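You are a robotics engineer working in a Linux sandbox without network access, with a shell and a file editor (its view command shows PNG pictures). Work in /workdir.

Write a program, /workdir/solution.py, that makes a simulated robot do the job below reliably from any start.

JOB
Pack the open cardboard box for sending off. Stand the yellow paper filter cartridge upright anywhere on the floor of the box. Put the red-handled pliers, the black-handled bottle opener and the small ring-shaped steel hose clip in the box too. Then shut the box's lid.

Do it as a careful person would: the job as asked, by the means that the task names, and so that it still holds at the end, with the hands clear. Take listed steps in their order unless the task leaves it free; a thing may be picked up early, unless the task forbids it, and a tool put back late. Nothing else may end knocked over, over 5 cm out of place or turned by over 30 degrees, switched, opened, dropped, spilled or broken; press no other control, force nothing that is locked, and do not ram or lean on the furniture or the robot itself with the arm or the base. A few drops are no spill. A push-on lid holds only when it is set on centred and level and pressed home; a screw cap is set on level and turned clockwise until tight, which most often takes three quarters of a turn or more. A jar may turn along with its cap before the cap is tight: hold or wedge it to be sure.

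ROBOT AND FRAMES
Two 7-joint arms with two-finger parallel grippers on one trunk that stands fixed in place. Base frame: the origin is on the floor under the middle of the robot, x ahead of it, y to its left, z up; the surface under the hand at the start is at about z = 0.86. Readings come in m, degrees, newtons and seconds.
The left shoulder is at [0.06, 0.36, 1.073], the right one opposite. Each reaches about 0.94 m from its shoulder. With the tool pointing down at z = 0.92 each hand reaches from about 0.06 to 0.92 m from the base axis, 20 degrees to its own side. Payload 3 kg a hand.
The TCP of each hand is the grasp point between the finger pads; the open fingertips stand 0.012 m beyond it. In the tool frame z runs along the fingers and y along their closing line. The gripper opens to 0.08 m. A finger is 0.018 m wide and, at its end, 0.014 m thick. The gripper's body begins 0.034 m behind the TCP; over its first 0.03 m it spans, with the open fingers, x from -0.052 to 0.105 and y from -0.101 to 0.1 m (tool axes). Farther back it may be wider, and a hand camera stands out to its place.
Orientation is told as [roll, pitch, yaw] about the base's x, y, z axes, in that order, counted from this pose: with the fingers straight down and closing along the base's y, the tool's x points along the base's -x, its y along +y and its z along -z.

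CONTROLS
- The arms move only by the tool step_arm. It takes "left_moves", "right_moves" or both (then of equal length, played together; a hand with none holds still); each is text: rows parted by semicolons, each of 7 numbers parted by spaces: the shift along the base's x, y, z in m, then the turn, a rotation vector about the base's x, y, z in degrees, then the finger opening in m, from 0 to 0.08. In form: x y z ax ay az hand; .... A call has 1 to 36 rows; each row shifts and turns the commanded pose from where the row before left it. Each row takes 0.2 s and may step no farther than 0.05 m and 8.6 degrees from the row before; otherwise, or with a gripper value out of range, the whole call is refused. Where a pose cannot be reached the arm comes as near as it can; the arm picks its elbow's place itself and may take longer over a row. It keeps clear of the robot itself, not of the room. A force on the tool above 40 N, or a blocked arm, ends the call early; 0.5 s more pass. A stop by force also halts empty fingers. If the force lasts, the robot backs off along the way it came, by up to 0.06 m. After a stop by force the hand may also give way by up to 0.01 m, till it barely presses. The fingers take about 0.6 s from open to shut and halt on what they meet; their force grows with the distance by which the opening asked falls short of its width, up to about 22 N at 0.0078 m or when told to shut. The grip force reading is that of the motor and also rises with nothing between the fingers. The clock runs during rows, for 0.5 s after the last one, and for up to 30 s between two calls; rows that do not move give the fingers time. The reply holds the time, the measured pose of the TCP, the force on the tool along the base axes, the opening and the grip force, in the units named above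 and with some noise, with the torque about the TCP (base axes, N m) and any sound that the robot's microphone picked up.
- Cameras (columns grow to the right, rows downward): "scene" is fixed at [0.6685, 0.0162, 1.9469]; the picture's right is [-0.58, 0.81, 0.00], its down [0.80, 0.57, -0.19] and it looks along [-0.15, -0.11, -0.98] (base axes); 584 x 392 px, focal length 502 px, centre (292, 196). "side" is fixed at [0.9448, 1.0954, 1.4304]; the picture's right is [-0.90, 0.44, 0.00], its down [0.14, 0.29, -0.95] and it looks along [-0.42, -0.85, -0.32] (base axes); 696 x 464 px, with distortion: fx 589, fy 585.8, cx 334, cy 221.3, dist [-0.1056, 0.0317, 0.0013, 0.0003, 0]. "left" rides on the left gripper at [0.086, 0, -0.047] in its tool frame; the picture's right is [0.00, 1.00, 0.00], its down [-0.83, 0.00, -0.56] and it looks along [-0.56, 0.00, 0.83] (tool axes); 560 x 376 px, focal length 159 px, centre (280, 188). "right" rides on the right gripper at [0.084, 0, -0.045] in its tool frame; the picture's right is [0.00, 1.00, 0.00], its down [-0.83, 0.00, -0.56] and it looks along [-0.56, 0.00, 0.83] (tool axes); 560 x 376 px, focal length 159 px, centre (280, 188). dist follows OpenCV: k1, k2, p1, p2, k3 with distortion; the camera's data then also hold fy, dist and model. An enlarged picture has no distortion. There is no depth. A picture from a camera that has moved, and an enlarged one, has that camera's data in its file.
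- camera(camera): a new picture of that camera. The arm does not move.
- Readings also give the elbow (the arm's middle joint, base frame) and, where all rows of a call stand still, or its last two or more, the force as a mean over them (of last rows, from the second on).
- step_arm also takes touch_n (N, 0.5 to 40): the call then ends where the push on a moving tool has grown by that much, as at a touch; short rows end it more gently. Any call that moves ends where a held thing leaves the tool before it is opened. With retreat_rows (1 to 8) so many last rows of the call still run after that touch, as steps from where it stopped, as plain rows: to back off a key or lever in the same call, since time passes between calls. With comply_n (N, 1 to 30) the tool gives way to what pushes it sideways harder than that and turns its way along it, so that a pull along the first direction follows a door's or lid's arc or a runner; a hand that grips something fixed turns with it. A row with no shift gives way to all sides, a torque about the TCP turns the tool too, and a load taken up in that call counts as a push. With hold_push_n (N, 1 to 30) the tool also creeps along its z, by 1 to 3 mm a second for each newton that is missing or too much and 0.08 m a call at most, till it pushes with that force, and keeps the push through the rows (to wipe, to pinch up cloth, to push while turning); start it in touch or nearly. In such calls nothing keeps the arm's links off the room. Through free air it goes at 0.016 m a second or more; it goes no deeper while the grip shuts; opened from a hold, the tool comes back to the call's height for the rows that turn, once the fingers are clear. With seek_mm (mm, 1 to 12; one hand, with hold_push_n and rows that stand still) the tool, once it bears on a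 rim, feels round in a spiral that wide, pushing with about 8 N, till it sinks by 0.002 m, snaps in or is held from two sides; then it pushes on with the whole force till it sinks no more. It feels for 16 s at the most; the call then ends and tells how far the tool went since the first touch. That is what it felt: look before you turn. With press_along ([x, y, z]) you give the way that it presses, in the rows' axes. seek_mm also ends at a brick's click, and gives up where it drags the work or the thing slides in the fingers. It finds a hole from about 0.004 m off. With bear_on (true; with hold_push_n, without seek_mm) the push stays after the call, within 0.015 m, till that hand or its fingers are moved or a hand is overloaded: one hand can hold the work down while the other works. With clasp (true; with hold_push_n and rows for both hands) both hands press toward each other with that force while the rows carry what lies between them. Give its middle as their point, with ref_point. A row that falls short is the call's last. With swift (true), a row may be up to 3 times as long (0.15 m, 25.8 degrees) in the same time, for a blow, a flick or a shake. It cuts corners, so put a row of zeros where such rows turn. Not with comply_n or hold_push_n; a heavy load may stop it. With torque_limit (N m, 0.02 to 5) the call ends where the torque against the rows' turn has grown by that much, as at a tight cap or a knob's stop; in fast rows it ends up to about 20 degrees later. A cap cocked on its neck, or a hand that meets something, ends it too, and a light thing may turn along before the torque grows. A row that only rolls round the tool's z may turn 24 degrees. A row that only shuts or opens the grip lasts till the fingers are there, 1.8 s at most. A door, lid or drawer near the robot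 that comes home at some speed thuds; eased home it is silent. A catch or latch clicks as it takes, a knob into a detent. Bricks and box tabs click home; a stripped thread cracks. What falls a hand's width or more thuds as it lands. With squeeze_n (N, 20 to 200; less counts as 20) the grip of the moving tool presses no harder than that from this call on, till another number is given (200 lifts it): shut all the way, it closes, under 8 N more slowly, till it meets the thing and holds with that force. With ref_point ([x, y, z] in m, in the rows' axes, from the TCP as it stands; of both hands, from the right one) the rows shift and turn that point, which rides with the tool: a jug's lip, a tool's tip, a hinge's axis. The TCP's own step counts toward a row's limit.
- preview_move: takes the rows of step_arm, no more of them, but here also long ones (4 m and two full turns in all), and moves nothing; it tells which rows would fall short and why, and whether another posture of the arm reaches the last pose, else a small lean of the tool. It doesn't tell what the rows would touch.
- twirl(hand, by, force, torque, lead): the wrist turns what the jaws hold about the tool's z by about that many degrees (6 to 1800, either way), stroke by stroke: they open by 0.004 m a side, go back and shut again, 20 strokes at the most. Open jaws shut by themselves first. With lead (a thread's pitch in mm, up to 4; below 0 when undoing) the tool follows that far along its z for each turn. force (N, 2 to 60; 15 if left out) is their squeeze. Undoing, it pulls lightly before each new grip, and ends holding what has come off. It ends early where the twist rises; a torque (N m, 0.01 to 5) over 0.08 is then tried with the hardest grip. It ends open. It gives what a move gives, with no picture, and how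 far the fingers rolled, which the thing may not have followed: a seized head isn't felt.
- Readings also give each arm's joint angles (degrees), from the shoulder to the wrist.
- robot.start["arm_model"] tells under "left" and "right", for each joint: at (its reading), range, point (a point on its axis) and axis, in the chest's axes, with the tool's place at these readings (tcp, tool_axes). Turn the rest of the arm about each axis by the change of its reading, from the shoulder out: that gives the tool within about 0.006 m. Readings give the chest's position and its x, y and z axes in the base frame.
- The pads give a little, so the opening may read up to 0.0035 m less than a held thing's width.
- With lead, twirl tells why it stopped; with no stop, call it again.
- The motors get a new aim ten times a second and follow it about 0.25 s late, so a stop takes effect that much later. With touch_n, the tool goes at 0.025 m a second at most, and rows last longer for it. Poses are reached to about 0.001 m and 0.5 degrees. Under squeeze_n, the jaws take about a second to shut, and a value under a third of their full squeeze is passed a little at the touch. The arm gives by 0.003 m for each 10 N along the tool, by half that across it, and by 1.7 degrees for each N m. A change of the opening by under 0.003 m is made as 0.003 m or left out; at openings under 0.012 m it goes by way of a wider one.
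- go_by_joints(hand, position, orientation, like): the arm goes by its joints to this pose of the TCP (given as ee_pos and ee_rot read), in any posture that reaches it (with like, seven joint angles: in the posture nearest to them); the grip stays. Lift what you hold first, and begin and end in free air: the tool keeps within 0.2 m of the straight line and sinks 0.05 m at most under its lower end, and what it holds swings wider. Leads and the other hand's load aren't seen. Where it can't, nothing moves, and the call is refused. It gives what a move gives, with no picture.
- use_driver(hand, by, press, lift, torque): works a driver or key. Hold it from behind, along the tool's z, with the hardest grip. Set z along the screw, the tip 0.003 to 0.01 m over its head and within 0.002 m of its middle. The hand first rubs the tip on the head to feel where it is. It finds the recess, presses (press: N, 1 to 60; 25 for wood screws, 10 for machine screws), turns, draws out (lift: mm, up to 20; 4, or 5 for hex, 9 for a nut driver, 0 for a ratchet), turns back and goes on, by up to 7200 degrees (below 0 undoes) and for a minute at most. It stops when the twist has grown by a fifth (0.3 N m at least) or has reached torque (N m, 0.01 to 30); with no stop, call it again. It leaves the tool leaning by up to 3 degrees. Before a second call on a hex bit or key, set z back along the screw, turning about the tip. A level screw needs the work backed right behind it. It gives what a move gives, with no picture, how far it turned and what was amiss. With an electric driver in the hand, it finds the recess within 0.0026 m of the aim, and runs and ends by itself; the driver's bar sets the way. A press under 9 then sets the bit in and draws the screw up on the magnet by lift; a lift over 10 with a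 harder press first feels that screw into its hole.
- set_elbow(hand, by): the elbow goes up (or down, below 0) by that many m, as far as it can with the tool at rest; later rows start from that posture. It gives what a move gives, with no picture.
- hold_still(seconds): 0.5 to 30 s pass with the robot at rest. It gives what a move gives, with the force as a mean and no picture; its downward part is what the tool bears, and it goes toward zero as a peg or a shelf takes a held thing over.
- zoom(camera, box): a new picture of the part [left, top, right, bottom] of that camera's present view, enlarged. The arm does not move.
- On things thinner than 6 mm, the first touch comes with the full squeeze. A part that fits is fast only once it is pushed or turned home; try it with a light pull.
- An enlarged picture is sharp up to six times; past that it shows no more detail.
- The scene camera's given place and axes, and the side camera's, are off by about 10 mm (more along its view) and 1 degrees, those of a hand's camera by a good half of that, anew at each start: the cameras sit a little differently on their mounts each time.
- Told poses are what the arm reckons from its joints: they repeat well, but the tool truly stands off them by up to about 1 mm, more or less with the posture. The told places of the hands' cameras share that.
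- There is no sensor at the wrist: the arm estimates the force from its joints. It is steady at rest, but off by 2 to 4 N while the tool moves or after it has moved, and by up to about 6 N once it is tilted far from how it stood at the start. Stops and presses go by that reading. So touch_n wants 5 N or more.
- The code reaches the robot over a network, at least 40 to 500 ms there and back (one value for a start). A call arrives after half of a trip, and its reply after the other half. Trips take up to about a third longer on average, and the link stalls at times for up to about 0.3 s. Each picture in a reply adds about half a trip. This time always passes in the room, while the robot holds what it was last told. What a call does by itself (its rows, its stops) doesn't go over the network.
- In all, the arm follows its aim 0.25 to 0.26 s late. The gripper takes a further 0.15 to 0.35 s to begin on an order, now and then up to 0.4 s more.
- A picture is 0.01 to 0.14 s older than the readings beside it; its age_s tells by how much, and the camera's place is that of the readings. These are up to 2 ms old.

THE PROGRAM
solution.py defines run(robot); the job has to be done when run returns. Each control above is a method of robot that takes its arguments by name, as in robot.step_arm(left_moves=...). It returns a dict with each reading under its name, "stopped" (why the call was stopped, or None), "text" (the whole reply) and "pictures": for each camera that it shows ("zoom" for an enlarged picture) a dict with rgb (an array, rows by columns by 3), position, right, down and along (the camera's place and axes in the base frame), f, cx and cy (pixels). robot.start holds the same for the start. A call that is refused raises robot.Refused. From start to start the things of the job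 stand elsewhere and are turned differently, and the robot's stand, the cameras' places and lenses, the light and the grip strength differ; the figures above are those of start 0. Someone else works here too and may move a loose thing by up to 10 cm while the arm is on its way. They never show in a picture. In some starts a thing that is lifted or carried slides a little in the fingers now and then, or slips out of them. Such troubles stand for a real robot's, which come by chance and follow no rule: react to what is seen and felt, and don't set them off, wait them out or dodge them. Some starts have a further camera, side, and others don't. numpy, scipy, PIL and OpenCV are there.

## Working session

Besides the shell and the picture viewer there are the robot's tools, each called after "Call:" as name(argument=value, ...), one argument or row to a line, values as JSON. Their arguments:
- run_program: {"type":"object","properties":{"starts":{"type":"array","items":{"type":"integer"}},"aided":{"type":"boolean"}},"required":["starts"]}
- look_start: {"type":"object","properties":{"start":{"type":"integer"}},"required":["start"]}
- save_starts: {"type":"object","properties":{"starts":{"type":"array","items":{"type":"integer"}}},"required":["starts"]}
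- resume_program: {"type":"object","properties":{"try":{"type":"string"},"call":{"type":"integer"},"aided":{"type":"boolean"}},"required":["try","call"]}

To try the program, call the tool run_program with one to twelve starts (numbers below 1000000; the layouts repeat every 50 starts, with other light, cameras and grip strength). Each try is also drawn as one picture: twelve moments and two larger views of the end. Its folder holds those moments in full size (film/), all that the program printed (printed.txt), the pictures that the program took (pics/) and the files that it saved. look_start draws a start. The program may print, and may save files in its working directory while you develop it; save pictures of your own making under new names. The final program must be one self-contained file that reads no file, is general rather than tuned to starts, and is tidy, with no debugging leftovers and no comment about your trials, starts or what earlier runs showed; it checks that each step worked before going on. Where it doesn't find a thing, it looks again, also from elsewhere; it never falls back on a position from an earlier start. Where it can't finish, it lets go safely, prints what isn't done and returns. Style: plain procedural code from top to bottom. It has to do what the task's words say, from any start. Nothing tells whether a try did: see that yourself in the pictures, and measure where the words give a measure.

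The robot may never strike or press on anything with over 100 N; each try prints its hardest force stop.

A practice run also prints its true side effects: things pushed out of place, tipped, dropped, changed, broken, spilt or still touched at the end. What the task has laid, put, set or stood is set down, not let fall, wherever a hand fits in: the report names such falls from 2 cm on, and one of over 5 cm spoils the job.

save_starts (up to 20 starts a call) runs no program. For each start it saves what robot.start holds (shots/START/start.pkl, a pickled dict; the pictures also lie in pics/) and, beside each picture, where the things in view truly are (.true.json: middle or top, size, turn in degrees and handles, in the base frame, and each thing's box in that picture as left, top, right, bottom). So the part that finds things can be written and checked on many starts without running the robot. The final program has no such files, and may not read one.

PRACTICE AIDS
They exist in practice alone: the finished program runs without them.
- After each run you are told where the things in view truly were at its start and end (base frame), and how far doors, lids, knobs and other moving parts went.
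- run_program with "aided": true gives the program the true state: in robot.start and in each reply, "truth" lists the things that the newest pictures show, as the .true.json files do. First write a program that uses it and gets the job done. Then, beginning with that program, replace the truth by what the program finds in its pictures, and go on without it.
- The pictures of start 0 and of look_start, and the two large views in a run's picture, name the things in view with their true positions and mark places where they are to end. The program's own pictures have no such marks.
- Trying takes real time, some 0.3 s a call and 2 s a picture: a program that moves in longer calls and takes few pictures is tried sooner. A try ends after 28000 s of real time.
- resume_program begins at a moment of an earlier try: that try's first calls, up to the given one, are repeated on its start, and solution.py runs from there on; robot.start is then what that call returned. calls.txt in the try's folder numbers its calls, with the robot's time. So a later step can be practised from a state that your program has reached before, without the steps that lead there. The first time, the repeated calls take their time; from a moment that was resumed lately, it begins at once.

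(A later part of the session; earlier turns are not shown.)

```bash
cd /workdir && cat src/d_room.py src/e_plans.py
```

```text
# ---------------------------------------------------------------- room for the arm

DOWN = np.diag([-1.0, 1, -1])
SIDE = {'left': 1, 'right': -1}
UPPER_ARM, FOREARM, ELBOW_BEND, WRIST_BACK, WRIST_ASIDE = 0.3266, 0.3928, 0.0825, 0.207, 0.088
MOST_STRETCH, MOST_TWIST = 0.69, 148
AMPLE = 0.03
BARRED = 100.0
HEIGHT = {'filter': FILTER_HEIGHT, 'pliers': 0.016, 'opener': 0.023, 'clip': 0.012}


def tool_axes(yaw, lean=(0, 0, 0)):
    return Rotation.from_rotvec(np.radians(lean)).as_matrix() @ turn(Z, yaw) @ DOWN


def yaw_and_lean(axes):
    """The inverse of tool_axes: a turn about the vertical, then a level rotation vector."""
    axis = np.cross(axes[:, 2], Z)
    lean = axis * np.arctan2(np.linalg.norm(axis), -axes[2, 2]) / max(np.linalg.norm(axis), 1e-9)
    return bearing(-Rotation.from_rotvec(-lean).apply(axes[:, 0])), np.degrees(lean)


def twist(world, hand, pose):
    """How far the last joint stands from the middle of its range."""
    return wrap(yaw_and_lean(pose[1])[0] - bearing(pose[0] - world['shoulder'][hand]) + 45 * SIDE[hand])


def wrist_centre(world, hand, pose):
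    behind = pose[0] - WRIST_BACK * pose[1][:, 2]
    inward = (world['shoulder'][hand] - behind) * [1, 1, 0]
    inward -= (inward @ pose[1][:, 2]) * pose[1][:, 2]
    return behind + WRIST_ASIDE * inward / np.linalg.norm(inward)


def stretch(world, hand, pose):
    return np.linalg.norm(wrist_centre(world, hand, pose) - world['shoulder'][hand])


def strain(world, hand, pose):
    """How awkward a pose is for an arm; BARRED out of its reach."""
    length, angle = stretch(world, hand, pose), abs(twist(world, hand, pose))
    refused = any(hand == other and np.allclose(pose[0], position, atol=0.03) and np.allclose(pose[1], axes, atol=0.15)
                  for other, (position, axes) in world['unreached'])
    if refused or not 0.22 < length < MOST_STRETCH or angle > MOST_TWIST or pose[1][2, 2] > -0.55:
        return BARRED
    return 0.4 * max(0, length - 0.65) / 0.04 + 0.4 * max(0, angle - 120) / 30 + 0.1 * angle / 150


def block(x, y, z, radius=0.0):
    """A prism: a block over these ranges, widened by the radius in its own x-y plane."""
    spans = np.array([x, y, z], float)
    return spans.mean(1), np.eye(3), np.ptp(spans, axis=1) / 2, radius


def bar(start, end, across, half_width, radius):
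    """A prism from one point to another, round in the plane square to across."""
    along = (end - start) / np.linalg.norm(end - start)
    across = across - (across @ along) * along
    across /= np.linalg.norm(across)
    half = np.array([np.linalg.norm(end - start) / 2, 0, half_width])
    return (start + end) / 2, np.stack([along, np.cross(across, along), across], 1), half, radius


def moved(pose, prisms):
    return [(*compose(pose, (middle, axes)), half, radius) for middle, axes, half, radius in prisms]


HAND = [block((-0.02, 0.02), (-0.094, 0.094), (-0.04, -0.034)),
        block((-0.026, 0.026), (-0.1, 0.1), (-0.046, -0.04)),
        block((-0.032, 0.032), (-0.104, 0.104), (-0.105, -0.046)),
        block((-0.052, -0.03), (-0.018, 0.018), (-0.082, -0.044)),
        block((0.03, 0.11), (-0.025, 0.025), (-0.1, -0.051)),
        block((0, 0), (-0.06, 0.06), (-0.16, -0.11), 0.032),
        block((0, 0), (0, 0), (-0.21, -0.1), 0.048)]
FINGER = [(0.009, 0.0155, (-0.008, 0.012)), (0.0105, 0.021, (-0.02, -0.008)), (0.0105, 0.026, (-0.034, -0.02))]


def finger_prisms(pose, opening):
    return moved(pose, [block((-width, width), (side * opening / 2, side * (opening / 2 + depth)), span)
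                        for width, depth, span in FINGER for side in (-1, 1)])


def link_prisms(world, hand, pose):
    """The wrist and the forearm, with the elbow up."""
    shoulder, wrist = world['shoulder'][hand], wrist_centre(world, hand, pose)
    length = np.linalg.norm(wrist - shoulder)
    along, across = (wrist - shoulder) / length, heading(bearing(wrist - shoulder) - 90)
    ahead = min((UPPER_ARM ** 2 - FOREARM ** 2 + length ** 2) / (2 * length), UPPER_ARM)
    elbow = shoulder + ahead * along + np.sqrt(UPPER_ARM ** 2 - ahead ** 2) * np.cross(across, along)
    elbow += ELBOW_BEND * np.cross(across, wrist - elbow) / FOREARM
    inner = 0.035 * SIDE[hand] * across
    return [bar(pose[0] - WRIST_BACK * pose[1][:, 2], wrist, across, 0.06, 0.052),
            bar(wrist + inner, elbow + inner, across, 0.095, 0.056)]


def thing_prisms(name, frame):
    height = (0, HEIGHT[name])
    if name == 'pliers':
        parts = [block((-0.08, -0.01), (-0.021, 0.021), height, 0.007), block((-0.01, 0.012), (-0.016, 0.016), height, 0.007),
                 block((0.02, 0.078), (0, 0), height, 0.0125)]
    elif name == 'opener':
        parts = [block((-0.06, 0.012), (0, 0), height, 0.0105), block((0.04, 0.058), (-0.01, 0.01), height, 0.01),
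                 block((0.012, 0.04), (0, 0), height, 0.007)]
    else:
        parts = [block((0, 0), (0, 0), height, FILTER_RADIUS if name == 'filter' else CLIP_RADIUS + 0.004)]
    return moved(frame, parts)


def thing_frame(thing):
    """The pose of a thing's foot; the filter's z runs along its axis."""
    if thing['name'] == 'filter' and thing['lying']:
        foot = thing['at'] + FILTER_RADIUS * Z - FILTER_HEIGHT / 2 * heading(thing['yaw'])
        return foot, turn(Z, thing['yaw']) @ turn(Y, 90)
    return thing['at'], turn(Z, thing['yaw'])


def thing_points(thing):
    flat = lattice(np.arange(-0.09, 0.095, 0.003), np.arange(-0.03, 0.031, 0.003))
    flat = flat[stroke_distance(flat, OUTLINES[thing['name']]) < 0.0015]
    levels = spaced(0.006, HEIGHT[thing['name']], 0.011)
    return placed(thing_frame(thing), np.vstack([np.insert(flat, 2, z, axis=1) for z in levels]))


def box_points(box):
    xs, ys = spaced(-INNER_X, INNER_X, 0.003), spaced(INNER_FRONT, INNER_Y, 0.004)
    depths = np.array([0, 0.006, 0.014, 0.024, 0.036, 0.05])
    edge = lid_edge(box['lid'])
    lid = HINGE + np.append(np.arange(0, 0.03, 0.002), spaced(0.03, LID, 0.008))[:, None] * card_direction(box['lid'])
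    cards = np.vstack([lid, spaced(edge, flap_edge(box['lid'], box['flap']), 0.006)]) + CARD / 2 * card_direction(box['lid'] - 90)
    return from_box(box, np.vstack([lattice(xs, [BOX_FRONT, INNER_FRONT], FRONT_RIM - depths),
                                    lattice(xs, [INNER_Y], RIM - depths),
                                    lattice([-BOX_X, -INNER_X, INNER_X, BOX_X], ys, RIM - depths),
                                    (cards[:, None] + xs[:, None] * X).reshape(-1, 3)]))


def obstacles(world, but=None, names=HEIGHT, with_box=True):
    """Points on the box and the things, as three rows."""
    parts = [thing_points(thing) for name, thing in world['things'].items() if name != but and name in names]
    parts += [box_points(world['box'])] if with_box and world['box'] else []
    return np.ascontiguousarray(np.vstack(parts + [np.zeros((0, 3))]).T)


def gap(prisms, points):
    """The least distance between the prisms and the points, or AMPLE; below 0 where they meet."""
    least = AMPLE
    for middle, axes, half, radius in prisms:
        extent = np.abs(axes) @ (half + [radius, radius, 0]) + max(least, 0)
        near = points[:, (np.abs(points - middle[:, None]) < extent[:, None]).all(0)]
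        if near.size:
            beyond = np.abs(axes.T @ (near - middle[:, None])) - half[:, None]
            aside = np.hypot(*np.maximum(beyond[:2], 0)) + np.minimum(beyond[:2].max(0), 0) - radius
            apart = np.hypot(np.maximum(aside, 0), np.maximum(beyond[2], 0)) + np.minimum(np.maximum(aside, beyond[2]), 0)
            least = min(least, apart.min())
    return least


def lowest(prisms):
    return min(middle[2] - np.abs(axes[2]) @ half - radius * np.linalg.norm(axes[2, :2])
               for middle, axes, half, radius in prisms)


def arm_gap(world, hand, pose, opening, points):
    body = moved(pose, HAND) + link_prisms(world, hand, pose)
    return min(gap(finger_prisms(pose, opening) + body, points), lowest(body) - BENCH)


def crowding(distance, wanted):
    """The cost of a gap that is less than wanted."""
    return max(0, 1 - distance / wanted) ** 2 + BARRED * (np.clip(1.5 - distance / 0.001, 0, None))

# ---------------------------------------------------------------- choosing grips and places

HOVER = 0.07
PLAY = 0.006
DETOUR = 1.5
ROUND = ('filter', 'clip')


def make_grip(x, z, width, cost, flip=0, pitch=0):
    """A way to hold a thing: the tool's pose in the thing's frame, and the width between the pads."""
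    deeper = max(0, 0.012 * (np.cos(np.radians(pitch)) - 1) + 0.009 * abs(np.sin(np.radians(pitch))))
    return {'pose': (np.array([x, 0, z + deeper]), tool_axes(flip) @ turn(Y, pitch)), 'width': width,
            'cost': cost + min(abs(pitch), 45) / 80, 'packs': cost == 0}


def bar_grips(z, spots):
    return [make_grip(x, z, width, cost + 0.2 * (pitch != 0), flip, pitch)
            for x, width, cost in spots for flip in (0, 180) for pitch in (0, 28, -28, 42, -42)]


GRIPS = {'filter': [make_grip(0, 0.044, 0.044, 0, 0, pitch) for pitch in (0, 25, -25)]
                   + [make_grip(0, 0.036, 0.044, 0.2, 0, pitch) for pitch in (38, -38)]
                   + [make_grip(0, 0.025, 0.044, 2, 0, pitch) for pitch in (90, -90)],
         'pliers': bar_grips(0.016, [(0.005, 0.048, 0), (-0.006, 0.05, 0.5)]),
         'opener': bar_grips(0.017, [(-0.013, 0.021, 0), (-0.028, 0.022, 0.6), (0.002, 0.018, 0.6)]),
         'clip': [make_grip(0, 0.015, 0.045, 0.2 * (abs(pitch) > 30), 0, pitch) for pitch in (0, 28, -28, 42, -42)]}

# Where each thing goes (x, y, yaw and roll in the box's frame; or the mirror image), and how far it may stray.
SLOTS = {'filter': (0.063, 0.022, 0, 0, 0.008), 'pliers': (0.002, -0.007, -31, 6, 0.02),
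         'opener': (-0.041, -0.027, -18, 2, 0.03), 'clip': (-0.028, 0.012, 0, 0, 0.06)}


def like_frames(thing):
    """The frames in which a thing may be taken alike, each with a cost: the clip's screw is best left free."""
    name, frame = thing['name'], thing_frame(thing)
    spins = {'filter': range(0, 360, 180 if thing['lying'] else 15), 'clip': range(0, 360, 12)}.get(name, [0])
    frames = [(compose(frame, (np.zeros(3), turn(Z, spin))), 0.8 * (name == 'clip' and abs(wrap(spin, 180)) > 25))
              for spin in spins]
    if name == 'filter' and thing['lying']:
        frames += [(compose(other, (FILTER_HEIGHT * Z, turn(Y, 180))), cost) for other, cost in frames]
    return frames


def backed(pose, distance):
    return shifted(pose, -distance * pose[1][:, 2])


def cheapest(options, extra):
    """Of (cost, option) pairs, the one that is cheapest with an extra cost, which is worked out only as needed."""
    best = (BARRED, None)
    for cost, option in sorted(options, key=lambda pair: pair[0]):
        if cost >= best[0]:
            break
        best = min(best, (cost + extra(option), option), key=lambda pair: pair[0])
    return best


def best_pick(world, hand, thing, grip, points):
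    """The cost of taking a thing by a grip, and how: the pose, the opening and the pose to start from."""
    def extra(pick):
        way = [pick['pose'], backed(pick['pose'], HOVER / 2), backed(pick['pose'], HOVER)]
        least = AMPLE
        for step in way + [shifted(pick['hover'], rise * Z) for rise in (0, 0.03, 0.06, 0.1, 0.14)]:
            least = min(least, arm_gap(world, hand, step, pick['opening'], points))
            if least < 0.003:
                return BARRED
        return 3 * crowding(least, 0.015)

    options = []
    for frame, spin_cost in like_frames(thing):
        pose = compose(frame, grip['pose'])
        for distance in (HOVER, 2 * HOVER)[:1 + (pose[1][2, 2] > -0.95)]:
            hover = backed(pose, distance)
            cost = grip['cost'] + spin_cost + 0.3 * (distance > HOVER) + max(strain(world, hand, pose), strain(world, hand, hover))
            options += [(cost + narrow, {'pose': pose, 'opening': min(grip['width'] + play, 0.08), 'hover': hover})
                        for play, narrow in ((0.034, 0), (0.016, 0.4))]
    return cheapest(options, extra)


def best_packing(world, hand, name, grip, spots=None):
    """The cost, the tool's pose and the spot for putting a held thing in the box.

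    A spot is the thing's x, y and yaw in the box, and its lift and roll when it is let go: the
    gripper's body is longer than the box is wide, so it has to stay above the rim and off the lid.
    """
    box, side = world['box'], world['side']
    everything = obstacles(world, name)
    tall = obstacles(world, name, ['filter'])
    flat = obstacles(world, name, ['pliers', 'opener', 'clip'], False)
    slot_x, slot_y, slot_yaw, slot_roll, stray = SLOTS[name]

    def frames(spot):
        lying = compose(box_frame(box), (np.array([spot[0], spot[1], FLOOR]), turn(Z, spot[2])))
        held = lying if name == 'filter' else compose(lying, (spot[3] * Z, turn(X, spot[4])))
        return lying, compose(held, grip['pose'])

    def effort(spot):
        pose = frames(spot)[1]
        off_slot = np.hypot(spot[0] - side * slot_x, spot[1] - slot_y)
        return (max(strain(world, hand, pose), strain(world, hand, shifted(pose, HOVER * Z))) + (off_slot / stray) ** 2
                + (name != 'filter') * (10 * abs(spot[3]) + (max(0, spot[3] - 0.0165) / 0.003) ** 2 + (spot[4] / 25) ** 2))

    def tightness(spot):
        lying, pose = frames(spot)
        outline = thing_prisms(name, lying)
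        overlap = np.clip(1 - gap(outline[:1], flat) / 0.005, 0, 3)
        return (1.5 * crowding(gap(finger_prisms(pose, grip['width'] + PLAY), everything), 0.008)
                + 1.5 * crowding(gap(moved(pose, HAND), everything), 0.007)
                + 2 * crowding(gap(link_prisms(world, hand, pose), tall), 0.015)
                + 2 * crowding(gap(outline, tall), 0.011) + (0.02 if name == 'clip' else 0.5) * overlap)

    if spots is None:
        spots = [(side * slot_x, slot_y - nearer, yaw, 0.018, side * slot_roll) for nearer in (0, 0.008)
                 for yaw in (range(0, 360, 15) if name in ROUND else [90 + side * (slot_yaw - 90)])]
    options = [(effort(spot), spot) for spot in spots]
    cost, spot = cheapest(options, tightness)
    if spot is None:
        cost, spot = min(options)
        if cost >= BARRED:
            return BARRED, None, None
    spot, fit = polish(lambda trial: effort(trial) + tightness(trial), spot, [0.003, 0.002, 2, 0.001, 1], 200)
    return -fit, frames(spot)[1], tuple(spot)


def best_set_down(world, plan):
    """The cost and the tool's pose for setting a held thing on free bench, from where it can be packed."""
    name, hand, grip = plan['name'], plan['hand'], plan['grip']
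    points = obstacles(world, name)
    lying = name == 'filter' and grip['pose'][1][2, 2] > -0.5
    outline = thing_points({'name': name, 'at': np.zeros(3), 'yaw': 0, 'lying': False})[::7]
    options = []
    for x, y, yaw in lattice(np.arange(0.51, 0.7, 0.03), np.arange(-0.15, 0.31, 0.03), range(0, 360, 30)):
        thing = {'name': name, 'at': np.array([x, y, BENCH]), 'yaw': yaw, 'lying': lying}
        room = bench_room(world, placed((thing['at'], turn(Z, yaw)), outline)).min()
        pose = compose(thing_frame(thing), grip['pose'])
        if room < 0.008 or strain(world, hand, pose) >= BARRED:
            continue
        cost = strain(world, hand, shifted(pose, HOVER * Z)) + 2 * crowding(room, 0.045)
        for packing, packer, other in plan['packings']:
            facing = bearing(thing['at'] - world['shoulder'][packer]) if name in ROUND else yaw
            later = compose((thing['at'], turn(Z, facing)), other['pose'])
            onward = min(packing + 2 * strain(world, packer, backed(later, HOVER)), 10)
            options.append((cost + onward + other['cost'], (pose, packer, later)))

    def extra(option):
        pose, packer, later = option
        mine = min(arm_gap(world, hand, shifted(pose, rise * Z), grip['width'] + 0.02, points) for rise in (0, 0.05, 0.1))
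        return 2 * crowding(mine, 0.02) + min(2 * crowding(arm_gap(world, packer, later, 0.07, points), 0.025), 10)

    cost, option = cheapest(options, extra)
    return cost, option and option[0]


def bench_room(world, points):
    """How far the points are from anything but bare bench."""
    cells = np.round((points[:, :2] - SHARED_AREA[::2]) / ROOM_CELL).astype(int)
    return world['room'][tuple(np.clip(cells, 0, np.array(world['room'].shape) - 1).T)]


def plan_move(world, thing, detour):
    """The hand, grip and pose to take a thing by, and whether it goes straight to the box.

    The detour is the cost of setting it down on the way.
    """
    name = thing['name']
    points = obstacles(world, name)
    packings, plans = [], []
    for hand, grip in itertools.product(SIDE, GRIPS[name]):
        packing = best_packing(world, hand, name, grip)[0] if grip['packs'] else BARRED
        packings += [(packing, hand, grip)] * int(packing < BARRED)
        cost, pick = best_pick(world, hand, thing, grip, points)
        if pick:
            plans.append((cost, packing, dict(pick, name=name, hand=hand, grip=grip, packings=packings)))
    indirect = detour + min([BARRED] + [packing for packing, _, _ in packings])
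    cost, packing, plan = min(plans, key=lambda plan: plan[0] + min(plan[1], indirect), default=(BARRED, BARRED, None))
    if cost + min(packing, indirect) >= BARRED:
        raise Failed(f'no hand has room to move the {name}')
    return dict(plan, direct=packing < indirect, cost=cost + min(packing, indirect))


def choose_side(world):
    """The end of the box for the filter with which the filter and the pliers are easiest to pack."""
    def cost(side):
        total = 0
        for name in ('filter', 'pliers'):
            try:
                total += plan_move(dict(world, side=side), world['things'][name], DETOUR)['cost']
            except (Failed, KeyError):
                total += BARRED
        return total

    return min((1, -1), key=cost)
```

```bash
cd /workdir && cat src/f_moves.py src/g_survey.py
```

```text
# ---------------------------------------------------------------- moving and looking

OPEN, SHUT = 0.08, 0.0
TOUCH = 7
LOWEST_CARRY = 0.98


def tool_pose(world, hand):
    readings = world['readings']
    axes = Rotation.from_euler('xyz', readings[f'{hand}_ee_rot'], degrees=True).as_matrix() @ DOWN
    return np.array(readings[f'{hand}_ee_pos']), axes


def opening_of(world, hand):
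    return world['readings'][f'{hand}_opening']


def holding(world, hand):
    return world['held'] is not None and world['held']['hand'] == hand


def load_prisms(world, hand, pose):
    held = world['held']
    return thing_prisms(held['name'], compose(pose, inverse(held['grip']['pose']))) if holding(world, hand) else []


def check_held(world, hand):
    held, stopped = world['held'], world['readings']['stopped'] or ''
    if holding(world, hand) and ('left the tool' in stopped or opening_of(world, hand) < held['grip']['width'] / 2):
        world['held'], world['last seen'][held['name']] = None, tool_pose(world, hand)[0]
        raise Failed(f"the {held['name']} slipped out of the fingers")


def set_opening(world, hand, opening):
    world['asked'][hand] = min(opening, OPEN)
    world['readings'] = world['robot'].step_arm(**{f'{hand}_moves': f"0 0 0 0 0 0 {world['asked'][hand]:.4f}"})


def follow(world, hand, way, step, **options):
    """Move through the poses in steps no longer than this; tells why the arm stopped early, if it did."""
    rows = []
    for start, end in itertools.pairwise([tool_pose(world, hand)] + way):
        change = np.append(end[0] - start[0], np.degrees(Rotation.from_matrix(end[1] @ start[1].T).as_rotvec()))
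        count = int(np.ceil(max(np.linalg.norm(change[:3]) / step, np.linalg.norm(change[3:]) / 8, 1)))
        rows += [' '.join(f'{value:.5f}' for value in (*change / count, world['asked'][hand]))] * count
    for first in range(0, len(rows), 36):
        moves = {f'{hand}_moves': ';'.join(rows[first:first + 36])}
        if f'{hand} hand would fall short' in world['robot'].preview_move(**moves):
            world['unreached'].append((hand, way[-1]))
            raise Failed(f'the {hand} arm cannot reach a pose')
        world['readings'] = world['robot'].step_arm(**moves, **options)
        check_held(world, hand)
        if world['readings']['stopped']:
            return world['readings']['stopped']
    return None


def go_in(world, hand, way, step):
    """Feel the way into a tight place, noting where it began; tells why the arm stopped early, if it did."""
    world['way out'] = hand, tool_pose(world, hand)
    return follow(world, hand, way, step, touch_n=TOUCH)


def back_out(world):
    """Leave a tight place, with the fingers as they are."""
    if world['way out']:
        hand, pose = world['way out']
        follow(world, hand, [pose], 0.015)
        world['way out'] = None


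def within_reach(world, hand, pose):
    """The pose, drawn toward the shoulder as far as is needed to reach it."""
    inward = 0.004 * heading(bearing(world['shoulder'][hand] - pose[0]))
    while stretch(world, hand, pose) > MOST_STRETCH:
        pose = shifted(pose, inward)
    return pose


def route(world, hand, start, goal, level):
    """Poses that lead up to the level, across and down, with the last joint staying within its range."""
    first, last = (np.hstack([pose[0], twist(world, hand, pose), yaw_and_lean(pose[1])[1]]) for pose in (start, goal))
    high_first, high_last = first.copy(), last.copy()
    high_first[2], high_last[2] = max(first[2], level), max(last[2], level)
    way = []
    for a, b in itertools.pairwise([first, high_first, high_last, last]):
        count = int(np.ceil(max(np.linalg.norm((b - a)[:3]) / 0.03, np.linalg.norm((b - a)[3:]) / 6)))
        for values in np.linspace(a, b, count + 1)[1:]:
            yaw = values[3] + bearing(values[:3] - world['shoulder'][hand]) - 45 * SIDE[hand]
            way.append(within_reach(world, hand, (values[:3], tool_axes(yaw, values[4:]))))
    return way


def cross_over(world, hand, goal, opening):
    """Go to a pose by the lowest way that is clear; empty fingers take this opening."""
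    back_out(world)
    held = world['held'] if holding(world, hand) else None
    points = obstacles(world)
    width = opening_of(world, hand) if held else max(opening, opening_of(world, hand))

    def room(pose):
        return min(arm_gap(world, hand, pose, width, points), gap(load_prisms(world, hand, pose), points))

    start = tool_pose(world, hand)
    wanted = min(0.025, room(start), room(goal)) - 0.003
    levels = list(np.arange(LOWEST_CARRY, 1.25, 0.04))
    if np.linalg.norm(goal[0] - start[0]) < 0.03:
        levels.insert(0, 0)
    best = (-np.inf, None)
    for level in levels:
        way = route(world, hand, start, goal, level)
        best = max(best, (min(map(room, way), default=AMPLE), way), key=lambda pair: pair[0])
        if best[0] >= wanted:
            break
    if best[0] < min(wanted, 0.003):
        world['unreached'].append((hand, goal))
        raise Failed(f'the {hand} arm has no clear way')
    world['asked'][hand] = SHUT if held else opening
    stopped = follow(world, hand, best[1], 0.04)
    if stopped:
        raise Failed(f'the {hand} arm stopped on its way: {stopped}')


def park(world, hands):
    """Take those of these hands that are over the bench up and out to their own sides."""
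    for hand in sorted(world['out'] & set(hands)):
        cross_over(world, hand, (np.array([0.4, 0.56 * SIDE[hand], 1.25]), tool_axes(0)), OPEN)
        world['out'].remove(hand)


def travel(world, hand, goal, opening=OPEN):
    """Go to a pose, with the other arm out of the way."""
    park(world, set(SIDE) - {hand})
    world['out'].add(hand)
    cross_over(world, hand, goal, opening)


def look(world, hand, points=None):
    """A picture from a hand's camera, with the parts that block its view; with points, enlarged to hold just these."""
    pose = tool_pose(world, hand)
    if points is None:
        pic = world['robot'].camera(camera=hand)['pictures'][hand]
    else:
        lens = world['lens'][hand]
        position, axes = compose(pose, lens['mount'])
        pixels = project(dict(lens, position=position, right=axes[:, 0], down=axes[:, 1], along=axes[:, 2]), points)
        size = np.array(lens['rgb'].shape[1::-1])
        low = np.clip(pixels.min(0) - 4, 0, size - 60)
        high = np.clip(pixels.max(0) + 4, low + 60, size)
        pic = world['robot'].zoom(camera=hand, box=[int(value) for value in (*low, *high)])['pictures']['zoom']
    prisms = finger_prisms(pose, opening_of(world, hand)) + moved(pose, HAND[:3]) + load_prisms(world, hand, pose)
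    blind = [placed((middle, axes), lattice(*[[-1, 1]] * 3) * (half + [radius, radius, 0] + 0.003))
             for middle, axes, half, radius in prisms]
    return dict(remount(pic, world['mounting'][hand]), blind=blind)


def corners(area, z=BENCH + 0.01):
    return lattice(area[:2], area[2:], [z])


def around(point, reach):
    return point[0] - reach, point[0] + reach, point[1] - reach, point[1] + reach


def nearest_hand(world, point):
    return min(SIDE, key=lambda hand: np.linalg.norm(world['shoulder'][hand] - point))


def go_and_face(world, hand, target, turned_by, slant, distance):
    """Put the upright hand where its camera sees the target from so far and so much off the vertical."""
    yaw = bearing(target - world['shoulder'][hand]) + turned_by
    eye = target + distance * (np.cos(np.radians(slant)) * Z - np.sin(np.radians(slant)) * heading(yaw))
    pose = shifted((eye, tool_axes(yaw)), -tool_axes(yaw) @ world['lens'][hand]['mount'][0])
    travel(world, hand, within_reach(world, hand, pose))

# ---------------------------------------------------------------- keeping track of the box and the things

# Places (x, y, z, yaw) from which the left hand looks over the bench; the right hand's are their mirror images.
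STATIONS = [(0.55, 0.38, 1.27, 0), (0.55, 0.0, 1.26, 0), (0.6, 0.14, 1.21, -90)]
MORE_STATIONS = [(0.56, 0.3, 1.2, 75), (0.45, 0.1, 1.2, -40), (0.68, 0.2, 1.17, -150), (0.42, 0.3, 1.2, -70)]
LIKELY = {'filter': 0.55, 'pliers': 0.55, 'opener': 0.5, 'clip': 0.55}
SURE = 0.75
BOX_FITS = 0.8


def new_world(robot):
    start = robot.start
    world = {'robot': robot, 'readings': start, 'asked': dict.fromkeys(SIDE, OPEN), 'out': set(SIDE), 'way out': None,
             'unreached': [], 'box': None, 'side': 1, 'things': {}, 'held': None, 'last seen': {},
             'mistaken': {name: [] for name in HEIGHT}, 'room': None, 'shoulder': {}, 'lens': {}, 'mounting': {}}
    for hand in SIDE:
        pic = start['pictures'][hand]
        world['shoulder'][hand] = np.add(start['chest position'], start['arm_model'][hand]['point'][0])
        world['lens'][hand] = dict(pic, mount=compose(inverse(tool_pose(world, hand)), (pic['position'], camera_axes(pic))))
        world['mounting'][hand] = np.zeros(6)
    return world


def look_from(world, hand, station):
    """A wide picture from a station, then four enlarged ones, and the area of the bench that these show."""
    x, y, z, yaw = station
    pose = np.array([x, y * SIDE[hand], z]), tool_axes(yaw * SIDE[hand])
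    travel(world, hand, within_reach(world, hand, pose))
    under = tool_pose(world, hand)[0] * [1, 1, 0], turn(Z, yaw * SIDE[hand])
    tiles = [placed(under, corners(around(middle, 0.12))) for middle in lattice([-0.09, 0.15], [-0.115, 0.115])]
    low, high = np.min(tiles, (0, 1)), np.max(tiles, (0, 1))
    return [look(world, hand)] + [look(world, hand, tile) for tile in tiles], (low[0], high[0], low[1], high[1])


def calibrated_views(world, hand):
    """Look from the stations until the hand's camera is calibrated; gives the corrected views."""
    views = [look_from(world, hand, station) for station in STATIONS[:-1]]
    for station in STATIONS[-1:] + MORE_STATIONS:
        views.append(look_from(world, hand, station))
        error, count = mounting_error([pics for pics, _ in views], (0.33, 0.95, *sorted([-0.3 * SIDE[hand], 0.6 * SIDE[hand]])))
        if count >= 60:
            break
    world['mounting'][hand] = error
    return [([remount(pic, error) for pic in pics], area) for pics, area in views]


def over_box(world, point):
    return bool((np.abs(to_box(world['box'], point)[:2]) < [INNER_X, INNER_Y]).all())


def on_bench(world, name, pics, area):
    """The best match for a thing on the bench."""
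    if name == 'filter':
        thing = find_filter(pics, area, BENCH)
    else:
        thing = find_flat(name, pics, area, BENCH, world['mistaken'][name])
    return dict(thing, score=0.0) if thing['score'] and over_box(world, thing['at']) else thing


def in_box(world, name, pic):
    """The best match for a thing in the box."""
    thing = find_flat(name, [pic], around(box_frame(world['box'])[0], 0.14), FLOOR)
    return thing if over_box(world, thing['at']) else dict(thing, score=0.0)


def accept_box(world, box):
    """Take a new measurement of the box, with what is in it riding along; a poor fit puts the box in doubt."""
    if box['score'] < BOX_FITS:
        world['box']['score'] = 0.0
        raise Failed('the box is not as it was last seen')
    for thing in world['things'].values():
        if thing['at'][2] > BENCH:
            thing['at'] = from_box(box, to_box(world['box'], thing['at']))
            thing['yaw'] += box['yaw'] - world['box']['yaw']
    world['box'] = box


def locate_box(world, pics):
    """Find the box in wide pictures, taking more of them until it fits."""
    guess = world['box'] or {'lid': 125.0, 'flap': 60.0}
    for station in STATIONS + MORE_STATIONS:
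        box = find_box(pics, guess['lid'], guess['flap']) if len(pics) > 2 else {'score': 0.0}
        if box['score'] > BOX_FITS:
            accept_box(world, box)
            return
        pics.append(look_from(world, 'right', station)[0][0])
    raise Failed('the box was not found')


def box_hand(world):
    return nearest_hand(world, box_frame(world['box'])[0])


def measure_box(world):
    """Measure the box's place and the angles of its lid and flap from two sides."""
    if world['box']['score'] < BOX_FITS:
        locate_box(world, [])
    hand, box, pics = box_hand(world), world['box'], []
    ends = np.vstack([lattice([0], [BOX_FRONT, BOX_BACK], [BENCH, RIM]), lid_edge(box['lid']), flap_edge(box['lid'], box['flap'])])
    bounds = (ends[:, None] + lattice([-BOX_X - 0.02, BOX_X + 0.02], [-0.02, 0.02], [0])).reshape(-1, 3)
    for turned_by in (-50, 50):
        go_and_face(world, hand, from_box(box, [0, 0.03, 0.95]), turned_by, 22, 0.37)
        pics.append(look(world, hand, from_box(box, bounds)))
    accept_box(world, refine_box(pics, box, ('lid', 'flap')))


def look_into_box(world):
    """A picture of the box's floor from above; the box's place is measured in it anew."""
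    hand, box = box_hand(world), world['box']
    go_and_face(world, hand, from_box(box, [0, 0, FLOOR]), 0, 7, 0.35)
    pic = look(world, hand, from_box(box, lattice([-0.14, 0.14], [-0.095, 0.095], [RIM])))
    accept_box(world, refine_box([pic], box))
    return pic


def survey(world):
    views = {hand: calibrated_views(world, hand) for hand in SIDE}
    locate_box(world, [pics[0] for pics, _ in views['right'] + views['left'][1:]])
    for name in HEIGHT:
        for pics, area in views['left'] + views['right']:
            thing = on_bench(world, name, pics[1:], area)
            if thing['score'] > world['things'].get(name, {'score': LIKELY[name]})['score']:
                world['things'][name] = thing
            if thing['score'] > SURE:
                break
    measure_box(world)


def forget(world, name):
    world['last seen'][name] = world['things'].pop(name)['at']


def search(world, name):
    """Look for a thing where it was last seen, then in the box, then all over the bench."""
    def found(thing):
        if thing['score'] > LIKELY[name]:
            world['things'][name] = thing
        return name in world['things']

    if name in world['last seen']:
        near = np.append(world['last seen'][name][:2], BENCH)
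        hand, area = nearest_hand(world, near), around(near, 0.16)
        go_and_face(world, hand, near, 0, 20, 0.35)
        if found(on_bench(world, name, [look(world, hand, corners(area))], area)):
            return
    if found(in_box(world, name, look_into_box(world))):
        return
    for hand, station in [*itertools.product(SIDE, STATIONS), *itertools.product(SIDE, MORE_STATIONS)]:
        pics, area = look_from(world, hand, station)
        if found(on_bench(world, name, pics[1:], area)):
            return
    raise Failed(f'the {name} was not found')


def check_contents(world):
    """Look into the box for all that is thought to be in it."""
    pic = look_into_box(world)
    for name in [name for name, thing in world['things'].items() if thing['at'][2] > BENCH]:
        thing = in_box(world, name, pic)
        if thing['score'] > LIKELY[name]:
            world['things'][name] = thing
        else:
            forget(world, name)
```

```bash
cd /workdir && cat src/h_job.py; cat dev/z_log.py dev/load.py dev/pic.py dev/edit.py dev/moves.py
```

```text
# ---------------------------------------------------------------- packing

def has_moved(before, now):
    spin = abs(wrap(now['yaw'] - before['yaw'], 180 if now['name'] == 'filter' else 360))
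    return (np.linalg.norm(now['at'] - before['at']) > 0.012 or now['lying'] != before['lying']
            or (now['lying'] and now['name'] != 'clip' and spin > 15))


def approach(world, name, detour):
    """Come to hover over a thing, planning anew until a close look finds it where it was thought to be."""
    for _ in range(4):
        before = world['things'][name]
        plan = plan_move(world, before, detour)
        hand = plan['hand']
        world['room'] = None if plan['direct'] else room_map(look_from(world, hand, (0.55, 0.07 * SIDE[hand], 1.27, 0))[0])
        travel(world, hand, plan['hover'], plan['opening'])
        pic = look(world, hand, corners(around(before['at'], 0.1 if name in ROUND else 0.13)))
        now = in_box(world, name, pic) if before['at'][2] > BENCH else on_bench(world, name, [pic], around(before['at'], 0.2))
        if now['score'] < LIKELY[name]:
            forget(world, name)
            search(world, name)
            now = world['things'][name]
            if not has_moved(before, now) and now['score'] < SURE - 0.1:
                world['mistaken'][name].append((*now['at'][:2], 0.02))
                forget(world, name)
                raise Failed(f'what seemed to be the {name} is something else')
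        world['things'][name] = now
        pick = None if has_moved(before, now) else best_pick(world, hand, now, plan['grip'], obstacles(world, name))[1]
        if pick:
            travel(world, hand, pick['hover'], pick['opening'])
            return dict(plan, **pick)
    raise Failed(f'the {name} does not stay in its place')


def take(world, plan):
    """Go down from the hover, grip the thing, check its width and lift it."""
    hand, name = plan['hand'], plan['name']
    if go_in(world, hand, [plan['pose']], 0.01):
        raise Failed(f'the fingers met something on their way to the {name}')
    set_opening(world, hand, SHUT)
    if abs(opening_of(world, hand) - plan['grip']['width']) > 0.007:
        set_opening(world, hand, plan['opening'])
        raise Failed(f'the grip on the {name} failed')
    plan['grip'] = dict(plan['grip'], width=opening_of(world, hand))
    world['held'] = plan
    forget(world, name)
    back_out(world)


def release(world, ground):
    """Open the fingers just enough, note where the thing now is, and back out."""
    held, world['held'] = world['held'], None
    hand, name = held['hand'], held['name']
    at, axes = compose(tool_pose(world, hand), inverse(held['grip']['pose']))
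    lying = name == 'filter' and axes[2, 2] < 0.5
    at = at + lying * FILTER_HEIGHT / 2 * axes[:, 2]
    world['things'][name] = {'name': name, 'at': np.append(at[:2], ground), 'yaw': bearing(axes[:, 2 * lying]),
                             'lying': lying or name != 'filter', 'score': 1.0}
    set_opening(world, hand, opening_of(world, hand) + PLAY)
    back_out(world)


def lower_and_release(world, pose, ground):
    """Lower the held thing to the pose, or till it touches just short of that, and let go."""
    hand, name = world['held']['hand'], world['held']['name']
    follow(world, hand, [shifted(pose, HOVER * Z)], 0.015)
    if not go_in(world, hand, [shifted(pose, 0.012 * Z)], 0.01):
        follow(world, hand, [shifted(pose, -0.0007 * Z)], 0.003, touch_n=TOUCH)
    if tool_pose(world, hand)[0][2] > pose[0][2] + 0.012:
        world['unreached'].append((hand, pose))
        raise Failed(f'the {name} met something on its way down')
    release(world, ground)


def set_down(world):
    """Set the held thing down on free bench, or else where it was taken from."""
    held = world['held']
    pose = (best_set_down(world, held)[1] if world['room'] is not None else None) or held['pose']
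    travel(world, held['hand'], shifted(pose, HOVER * Z))
    lower_and_release(world, pose, FLOOR if over_box(world, pose[0]) else BENCH)


def packing_pose(world, spots=None):
    held = world['held']
    cost, pose, spot = best_packing(world, held['hand'], held['name'], held['grip'], spots)
    if cost >= BARRED:
        raise Failed(f"there is no room for the {held['name']} in the box")
    return pose, spot


def put_in_box(world):
    """Carry the held thing over the box, measure the box from there, put the thing in and look at the result."""
    hand = world['held']['hand']
    pose, spot = packing_pose(world)
    travel(world, hand, shifted(pose, 0.1 * Z))
    accept_box(world, refine_box([look(world, hand)], world['box']))
    lower_and_release(world, packing_pose(world, [spot])[0], FLOOR)
    check_contents(world)


def is_packed(world, name):
    thing = world['things'].get(name)
    if not thing or thing['at'][2] < FLOOR:
        return False
    slot = [world['side'] * SLOTS[name][0], SLOTS[name][1]]
    return name != 'filter' or (not thing['lying'] and np.linalg.norm(to_box(world['box'], thing['at'])[:2] - slot) < 0.018)


def unpacked(world):
    return [name for name in HEIGHT if not is_packed(world, name)]


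def pack(world):
    """Put the things in the box one by one, going over what went wrong."""
    detours = dict.fromkeys(HEIGHT, DETOUR)
    for _ in range(30):
        try:
            if world['held']:
                set_down(world)
            if world['box']['score'] < BOX_FITS:
                measure_box(world)
            if not unpacked(world):
                return
            name = unpacked(world)[0]
            if name not in world['things']:
                search(world, name)
                continue
            take(world, approach(world, name, detours[name]))
            if world['held']['direct']:
                put_in_box(world)
            else:
                detours[name] *= 2
                set_down(world)
        except Failed as trouble:
            print(trouble)
    raise Failed('too many attempts went wrong')


# ---------------------------------------------------------------- shutting the lid

def pushing_poses(world, hand, points):
    """Poses of the upright hand, its fingers side by side along the hinge, at points in the box's frame."""
    ways = [[(from_box(world['box'], point), tool_axes(world['box']['yaw'] + facing)) for point in points]
            for facing in (90, -90)]
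    return min(ways, key=lambda way: max(abs(twist(world, hand, pose)) for pose in way))


def behind_edge(lid):
    """Where the TCP is when the side of the fingers meets the lid's free edge."""
    return lid_edge(lid) + CARD / 2 * card_direction(lid + 90) + [0, 0.0095, 0.006]


def on_lid(lid):
    """Where the TCP is when the fingertips meet the lid's outside."""
    return HINGE + (LID - 0.014) * card_direction(lid) + CARD / 2 * card_direction(lid + 90) + [0, 0.009, 0.012]


def push_along(world, points, leave, **options):
    """Come down with shut fingers to the first point, push along the rest, and leave by this shift."""
    hand = box_hand(world)
    way = pushing_poses(world, hand, points)
    travel(world, hand, within_reach(world, hand, shifted(way[0], 0.06 * Z)), SHUT)
    follow(world, hand, way[:1], 0.015)
    stopped = follow(world, hand, way[1:], 0.006, **options)
    reached = tool_pose(world, hand)
    away = shifted(reached, box_frame(world['box'])[1] @ leave)
    follow(world, hand, [away, within_reach(world, hand, shifted(away, 0.06 * Z))], 0.015)
    return stopped, to_box(world['box'], reached[0])


def raise_lid(world):
    """Push the lid from behind till it stands nearly upright."""
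    lid = world['box']['lid']
    push_along(world, [behind_edge(lid) + 0.015 * Y] + [behind_edge(a) for a in spaced(lid, 100, 3)], 0.01 * Y, touch_n=15)
    world['box']['lid'] = 100.0


def fold_flap(world):
    """Press the flap's edge down along its arc to its stop."""
    box = world['box']
    tips = [lid_edge(box['lid']) + (FLAP - 0.003) * card_direction(box['lid'] - a) + 0.0135 * Z
            for a in spaced(min(box['flap'], 90), FLAP_TUCKED + 12, 5)]
    push_along(world, [tips[0] + 0.012 * Z] + tips, 0.01 * Z, touch_n=TOUCH)
    box['flap'] = FLAP_TUCKED


def lower_lid(world):
    """Push the lid over and down till it lies on the box."""
    lid = world['box']['lid']
    points = [behind_edge(lid) + 0.015 * Y] + [behind_edge(a) for a in spaced(lid, 85, 3)] if lid > 85 else [on_lid(lid + 6)]
    push_along(world, points + [on_lid(a) for a in spaced(min(lid, 80), -1, 3)], 0.01 * Z, touch_n=15)
    world['box']['lid'] = 0.0


def shut_lid(world):
    for _ in range(10):
        try:
            measure_box(world)
            box = world['box']
            if box['lid'] < 3:
                return
            if box['lid'] > 107:
                raise_lid(world)
            elif box['flap'] < 88 and box['lid'] > 60:
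                fold_flap(world)
            else:
                lower_lid(world)
        except Failed as trouble:
            print(trouble)
    raise Failed('the lid would not shut')


# ---------------------------------------------------------------- the job

def let_go(world):
    """Lower what is still held straight down till it touches, and let go of it."""
    hand = world['held']['hand']
    pose = tool_pose(world, hand)
    go_in(world, hand, [shifted(pose, (BENCH + 0.016 - pose[0][2]) * Z)], 0.01)
    release(world, BENCH)


def run(robot):
    world = new_world(robot)
    try:
        survey(world)
        world['side'] = choose_side(world)
        pack(world)
        shut_lid(world)
        print('The box is packed and shut.')
    except (Failed, robot.Refused) as trouble:
        print(f"Stopped: {trouble}. Not packed: {', '.join(unpacked(world)) or 'nothing'}. The lid is not shut.")
    for step in (set_down, let_go):
        with contextlib.suppress(Failed, robot.Refused):
            if world['held']:
                step(world)
    for hand in SIDE:
        with contextlib.suppress(Failed, robot.Refused):
            park(world, [hand])


# ================= development overlay: logging only
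import pickle as _pk, time as _tm, traceback as _tb, builtins as _bi
_L = {'T': {}, 'calls': 0, 'rec': [], 'track': [], 'world': None, 'time': 0, 'last': None}
_NM = {'new filter element': 'filter', 'pliers': 'pliers', 'bottle opener': 'opener', 'hose clip': 'clip'}
_F = open('log.txt', 'w')
def _log(*a):
    _bi.print('[%d %.0fs]' % (_L['calls'], _L['time']), *a, file=_F, flush=True)
def print(*a):
    _log("PRINT", *a)
    if a and str(a[0])[:4] in ("The ", "Stop"): _bi.print(*a)
def _take(r):
    if 'time_s' in r: _L['time'] = r['time_s']; _L['last'] = r
    for t in r.get('truth', []) or []:
        _L['T'][_NM.get(t['name'], t['name']) + (' floor' if 'top' in t else '')] = t
class _Proxy:
    def __init__(s, robot): s.__dict__['r'] = robot
    def __getattr__(s, k):
        a = getattr(s.r, k)
        if k in ('start', 'Refused'): return a
        def call(**kw):
            r = a(**kw); _L['calls'] += 1; _take(r)
            if k == 'preview_move' and 'every row is in reach' not in r['text']: _log('PREVIEW', r['text'][:300])
            if k == 'step_arm':
                if r['stopped']: _log('STOPPED', r['stopped'][:150])
                for l in r['text'].split('\n'):
                    if 'heard' in l: _log(l)
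                _L['track'].append((_L['calls'], {q: v for q, v in r.items() if q not in ('pictures', 'text')}))
                _inhand()
            return r
        return call
def _true(n):
    t = _L['T'].get(n)
    if not t: return None
    c = np.array(t['centre']) + turn(Z, t['yaw']) @ {'pliers': [0, .007, 0], 'clip': [.0005, .0055, 0]}.get(n, [0, 0, 0])
    return c, t['yaw'] - (90 if n == 'clip' else 0), t
def _inhand():
    w = _L['world']
    if not w or not w['held'] or not _true(w['held']['name']): return
    p = w['held']; c, yaw, t = _true(p['name']); pose = tool_pose(dict(readings=_L['last']), p['hand'])
    fr = compose(pose, inverse(p['grip']['pose'])); q = placed(inverse(fr), c) - [0, 0, HEIGHT[p['name']] / 2]
    if np.abs(q).max() > .0035 or (t['tilt'] > 6 and p['name'] != 'opener' and pose[1][2, 2] < -.99): _log('  held', p['name'], 'off', np.round(q * 1e3).astype(int), 'yaw %.0f' % (wrap(yaw - bearing(fr[1][:, 0])) * (p['name'] not in ROUND)), 'tilt', t['tilt'], 'op', _L['last'][p['hand'] + '_opening'], 'z %.3f' % pose[0][2])
def _err(f):
    if 'at' not in f: return 'none'
    s = '%s %.2f%s' % (f['name'], f['score'], ' L' * (f['name'] == 'filter' and f['lying']))
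    t = _true(f['name'])
    if t: s += ' err %s %.0f tilt %s' % (np.round((f['at'] - t[0])[:2] * 1e3, 1), wrap(f['yaw'] - t[1]) * (f['name'] != 'filter'), t[2]['tilt'])
    return s
def _tbox():
    T = _L['T']; f = T.get('cardboard box floor')
    if not f or 'cardboard box lid' not in T: return None
    return dict(x=f['top'][0], y=f['top'][1], yaw=f['yaw'], lid=T['cardboard box lid']['now'], flap=T.get('cardboard box tuck flap', {}).get('now', -1), front=T.get('cardboard box front flap', {}).get('now'))
def _berr(b):
    t = _tbox()
    if not b: return 'none'
    s = 'box %.3f lid %.1f flap %.0f' % (b['score'], b['lid'], b['flap'])
    if t: s += ' err %s %.1f true lid %s flap %s front %s at %s %s %s' % (np.round(to_box(t, [b['x'], b['y'], 0])[:2] * 1e3, 1), wrap(b['yaw'] - t['yaw']), t['lid'], t['flap'], t['front'], t['x'], t['y'], t['yaw'])
    return s
def _wrap(name, show, keep=False):
    f = globals()[name]
    def g(*a, **k):
        r = f(*a, **k); s = show(r, *a)
        if s is not None: _log(name, s)
        if keep:
            _L['rec'].append(dict(fn=name, call=_L['calls'], args=[_slim(x) for x in a if not (isinstance(x, dict) and 'robot' in x)], out=_slim(r), truth=dict(_L['T']), box=dict(_L['world']['box'] or {}), things=dict(_L['world']['things']), held=_L['world']['held'] and {k: v for k, v in _L['world']['held'].items() if k != 'packings'}, readings={q: v for q, v in _L['last'].items() if q not in ('pictures', 'text', 'arm_model')}))
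        return r
    globals()[name] = g
def _slim(x):
    if isinstance(x, dict) and 'rgb' in x: return {k: v for k, v in x.items() if k != 'rgb'}
    if isinstance(x, (list, tuple)): return [_slim(y) for y in x]
    return x
_look = look
def look(world, hand, points=None):
    p = _look(world, hand, points); p['call'] = _L['calls']; p['hand'] = hand; return p
_wrap('look', lambda r, *a: None, True)
_wrap('mounting_error', lambda r, *a: '%s n %d' % (np.round(r[0] * 1e3, 1), r[1]))
_wrap('on_bench', lambda r, *a: _err(r) if r['score'] > .45 or len(a[2]) == 1 else None, True)
_wrap('in_box', lambda r, *a: _err(r), True)
_wrap('refine_box', lambda r, *a: _berr(r), True)
_wrap('approach', lambda r, *a: '%s %s direct %s cost %.1f lean %.0f open %.3f' % (r['name'], r['hand'], r['direct'], r['cost'], np.linalg.norm(yaw_and_lean(r['pose'][1])[1]), r['opening']))
def _state(*a):
    t = _tbox()
    if not t: return ''
    return ' '.join('%s%s/%.0f/t%s' % (n[0], np.round(to_box(t, _true(n)[0]) * 1e3 - [0, 0, 862]).astype(int), wrap(_true(n)[1] - t['yaw']), _true(n)[2]['tilt']) for n in HEIGHT if _true(n) and np.abs(to_box(t, _true(n)[0])[:2]).max() < .13) + ' lid %s flap %s front %s' % (t['lid'], t['flap'], t['front'])
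_wrap('release', _state)
_wrap('push_along', lambda r, *a: '%s %s %s' % (r[0] and r[0][:60], np.round(r[1], 4), _state()))
_new = new_world
def new_world(robot):
    _L['world'] = _new(robot); return _L['world']
_run = run
def run(robot):
    np.set_printoptions(suppress=True, linewidth=200); _take(robot.start); t0 = _tm.time()
    try: _run(_Proxy(robot))
    except Exception:
        _log(_tb.format_exc()); raise
    finally:
        _log('END', _state(), 'real %.0f' % (_tm.time() - t0))
        _pk.dump(dict(rec=_L['rec'], track=_L['track'], mounting=_L['world']['mounting']), open('rec.pkl', 'wb'))
import pickle,time,sys,glob,json
for f in sorted(glob.glob('/workdir/src/[a-c]_*.py')): exec(open(f).read())
np.set_printoptions(precision=1,suppress=True,linewidth=170)
NM={'new filter element':'filter','pliers':'pliers','bottle opener':'opener','hose clip':'clip'}
def mine(n,t):
    off={'pliers':[0,.007,0],'clip':[.0005,.0055,0]}.get(n,[0,0,0])
    return np.array(t['centre'])+turn(Z,t['yaw'])@off, t['yaw']-(90 if n=='clip' else 0)
def rep(n,t,f):
    if not f or 'at' not in f: return 'none'
    c,y=mine(n,t); return '%.2f %s %.0f%s'%(f['score'],(f['at']-c)[:2]*1000,wrap(f['yaw']-y)*(n!='filter'),' L' if n=='filter' and f['lying'] else '')
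def data9(s):
    cal=pickle.load(open('/workdir/dev/cal.pkl','rb'))
    D=pickle.load(open(f'/workdir/runs/009_start{s}/data.pkl','rb'))
    V=[(h,remount(p,cal[s,h]),[remount(q,cal[s,h]) for q in z]) for h,p,z in D['views']]
    H=[(NM[m],t,remount(zs[0],cal[s,'left']),P) for m,t,w,zs,(P,R) in D['hover']]
    return D['truth'],V,H
def recs(run):
    """records of a try with rgb attached to the pictures"""
    D=pickle.load(open(f'/workdir/runs/{run}/rec.pkl','rb'))
    files=[f for f in sorted(glob.glob(f'/workdir/runs/{run}/pics/*.png'),key=lambda f:int(f.split('/')[-1].split('_')[0])) if '/000_' not in f]
    looks=[r for r in D['rec'] if r['fn']=='look']
    assert len(files)==len(looks),(len(files),len(looks))
    F={r['call']:f for r,f in zip(looks,files)}
    def fill(x):
        if isinstance(x,dict) and 'call' in x and 'along' in x: return dict(x,rgb=cv2.imread(F[x['call']])[...,::-1].copy(),file=F[x['call']])
        if isinstance(x,list): return [fill(y) for y in x]
        return x
    D['fill']=fill
    return D
def tbox(T):
    f=T['cardboard box floor']; return dict(x=f['top'][0],y=f['top'][1],yaw=f['yaw'],lid=T['cardboard box lid']['now'],flap=T['cardboard box tuck flap']['now'])
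#!/usr/bin/env python3
# usage: pic.py cols width run:call ...   montage of the pictures taken at these calls
import sys,subprocess
exec(open('/workdir/dev/load.py').read())
fs=[];C={}
for a in sys.argv[3:]:
    run,calls=a.split(':')
    D=C.setdefault(run,None) or recs(run); C[run]=D
    L=[r for r in D['rec'] if r['fn']=='look']
    for c in calls.split(','):
        r=[r for r in L if r['call']<=int(c)][-1]; fs.append(D['fill'](r['out'])['file'])
subprocess.run(['python3','/workdir/dev/mont.py','/workdir/dev/m.png',sys.argv[1],sys.argv[2]]+fs)
def edit(p, pairs):
    p='/workdir/'+p; s=open(p).read()
    for a,b in pairs:
        if isinstance(a,tuple):
            i=s.index(a[0]); j=s.index(a[1],i) if a[1] else len(s); s=s[:i]+b+s[j:]
        else:
            assert s.count(a)==1,(p,a,s.count(a)); s=s.replace(a,b)
    open(p,'w').write(s)
# when things were moved by someone: distance of the hands before and after
exec(open('/workdir/dev/load.py').read())
for run in sys.argv[1:]:
    D=pickle.load(open(f'/workdir/runs/{run}/rec.pkl','rb')); last={}; held=set()
    for c,r in D['track']:
        for t in r.get('truth') or []:
            n=NM.get(t['name'],t['name'] if t['name']=='cardboard box' and 'centre' in t else None)
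            if not n: continue
            p=np.array(t['centre']); d=min(np.linalg.norm(p-r[h+'_ee_pos']) for h in ('left','right')); grip=any(r[h+'_grasp_force']>10 for h in ('left','right'))
            if n in last and np.linalg.norm(p-last[n][0])>.012 and (not last[n][3] and not grip or n=='cardboard box') and abs(p[2]-last[n][0][2])<.004:
                d2=min(np.linalg.norm(last[n][0]-r[h+'_ee_pos']) for h in ('left','right'))
                print(run,n,'calls',last[n][2],c,'t %.0f'%r['time_s'],'by %.0f mm %.0f deg'%(np.linalg.norm(p-last[n][0])*1e3,wrap(t['yaw']-last[n][4])),'dist %.2f -> %.2f'%(last[n][1],d2))
            last[n]=(p,d,c,grip,t['yaw'])
```

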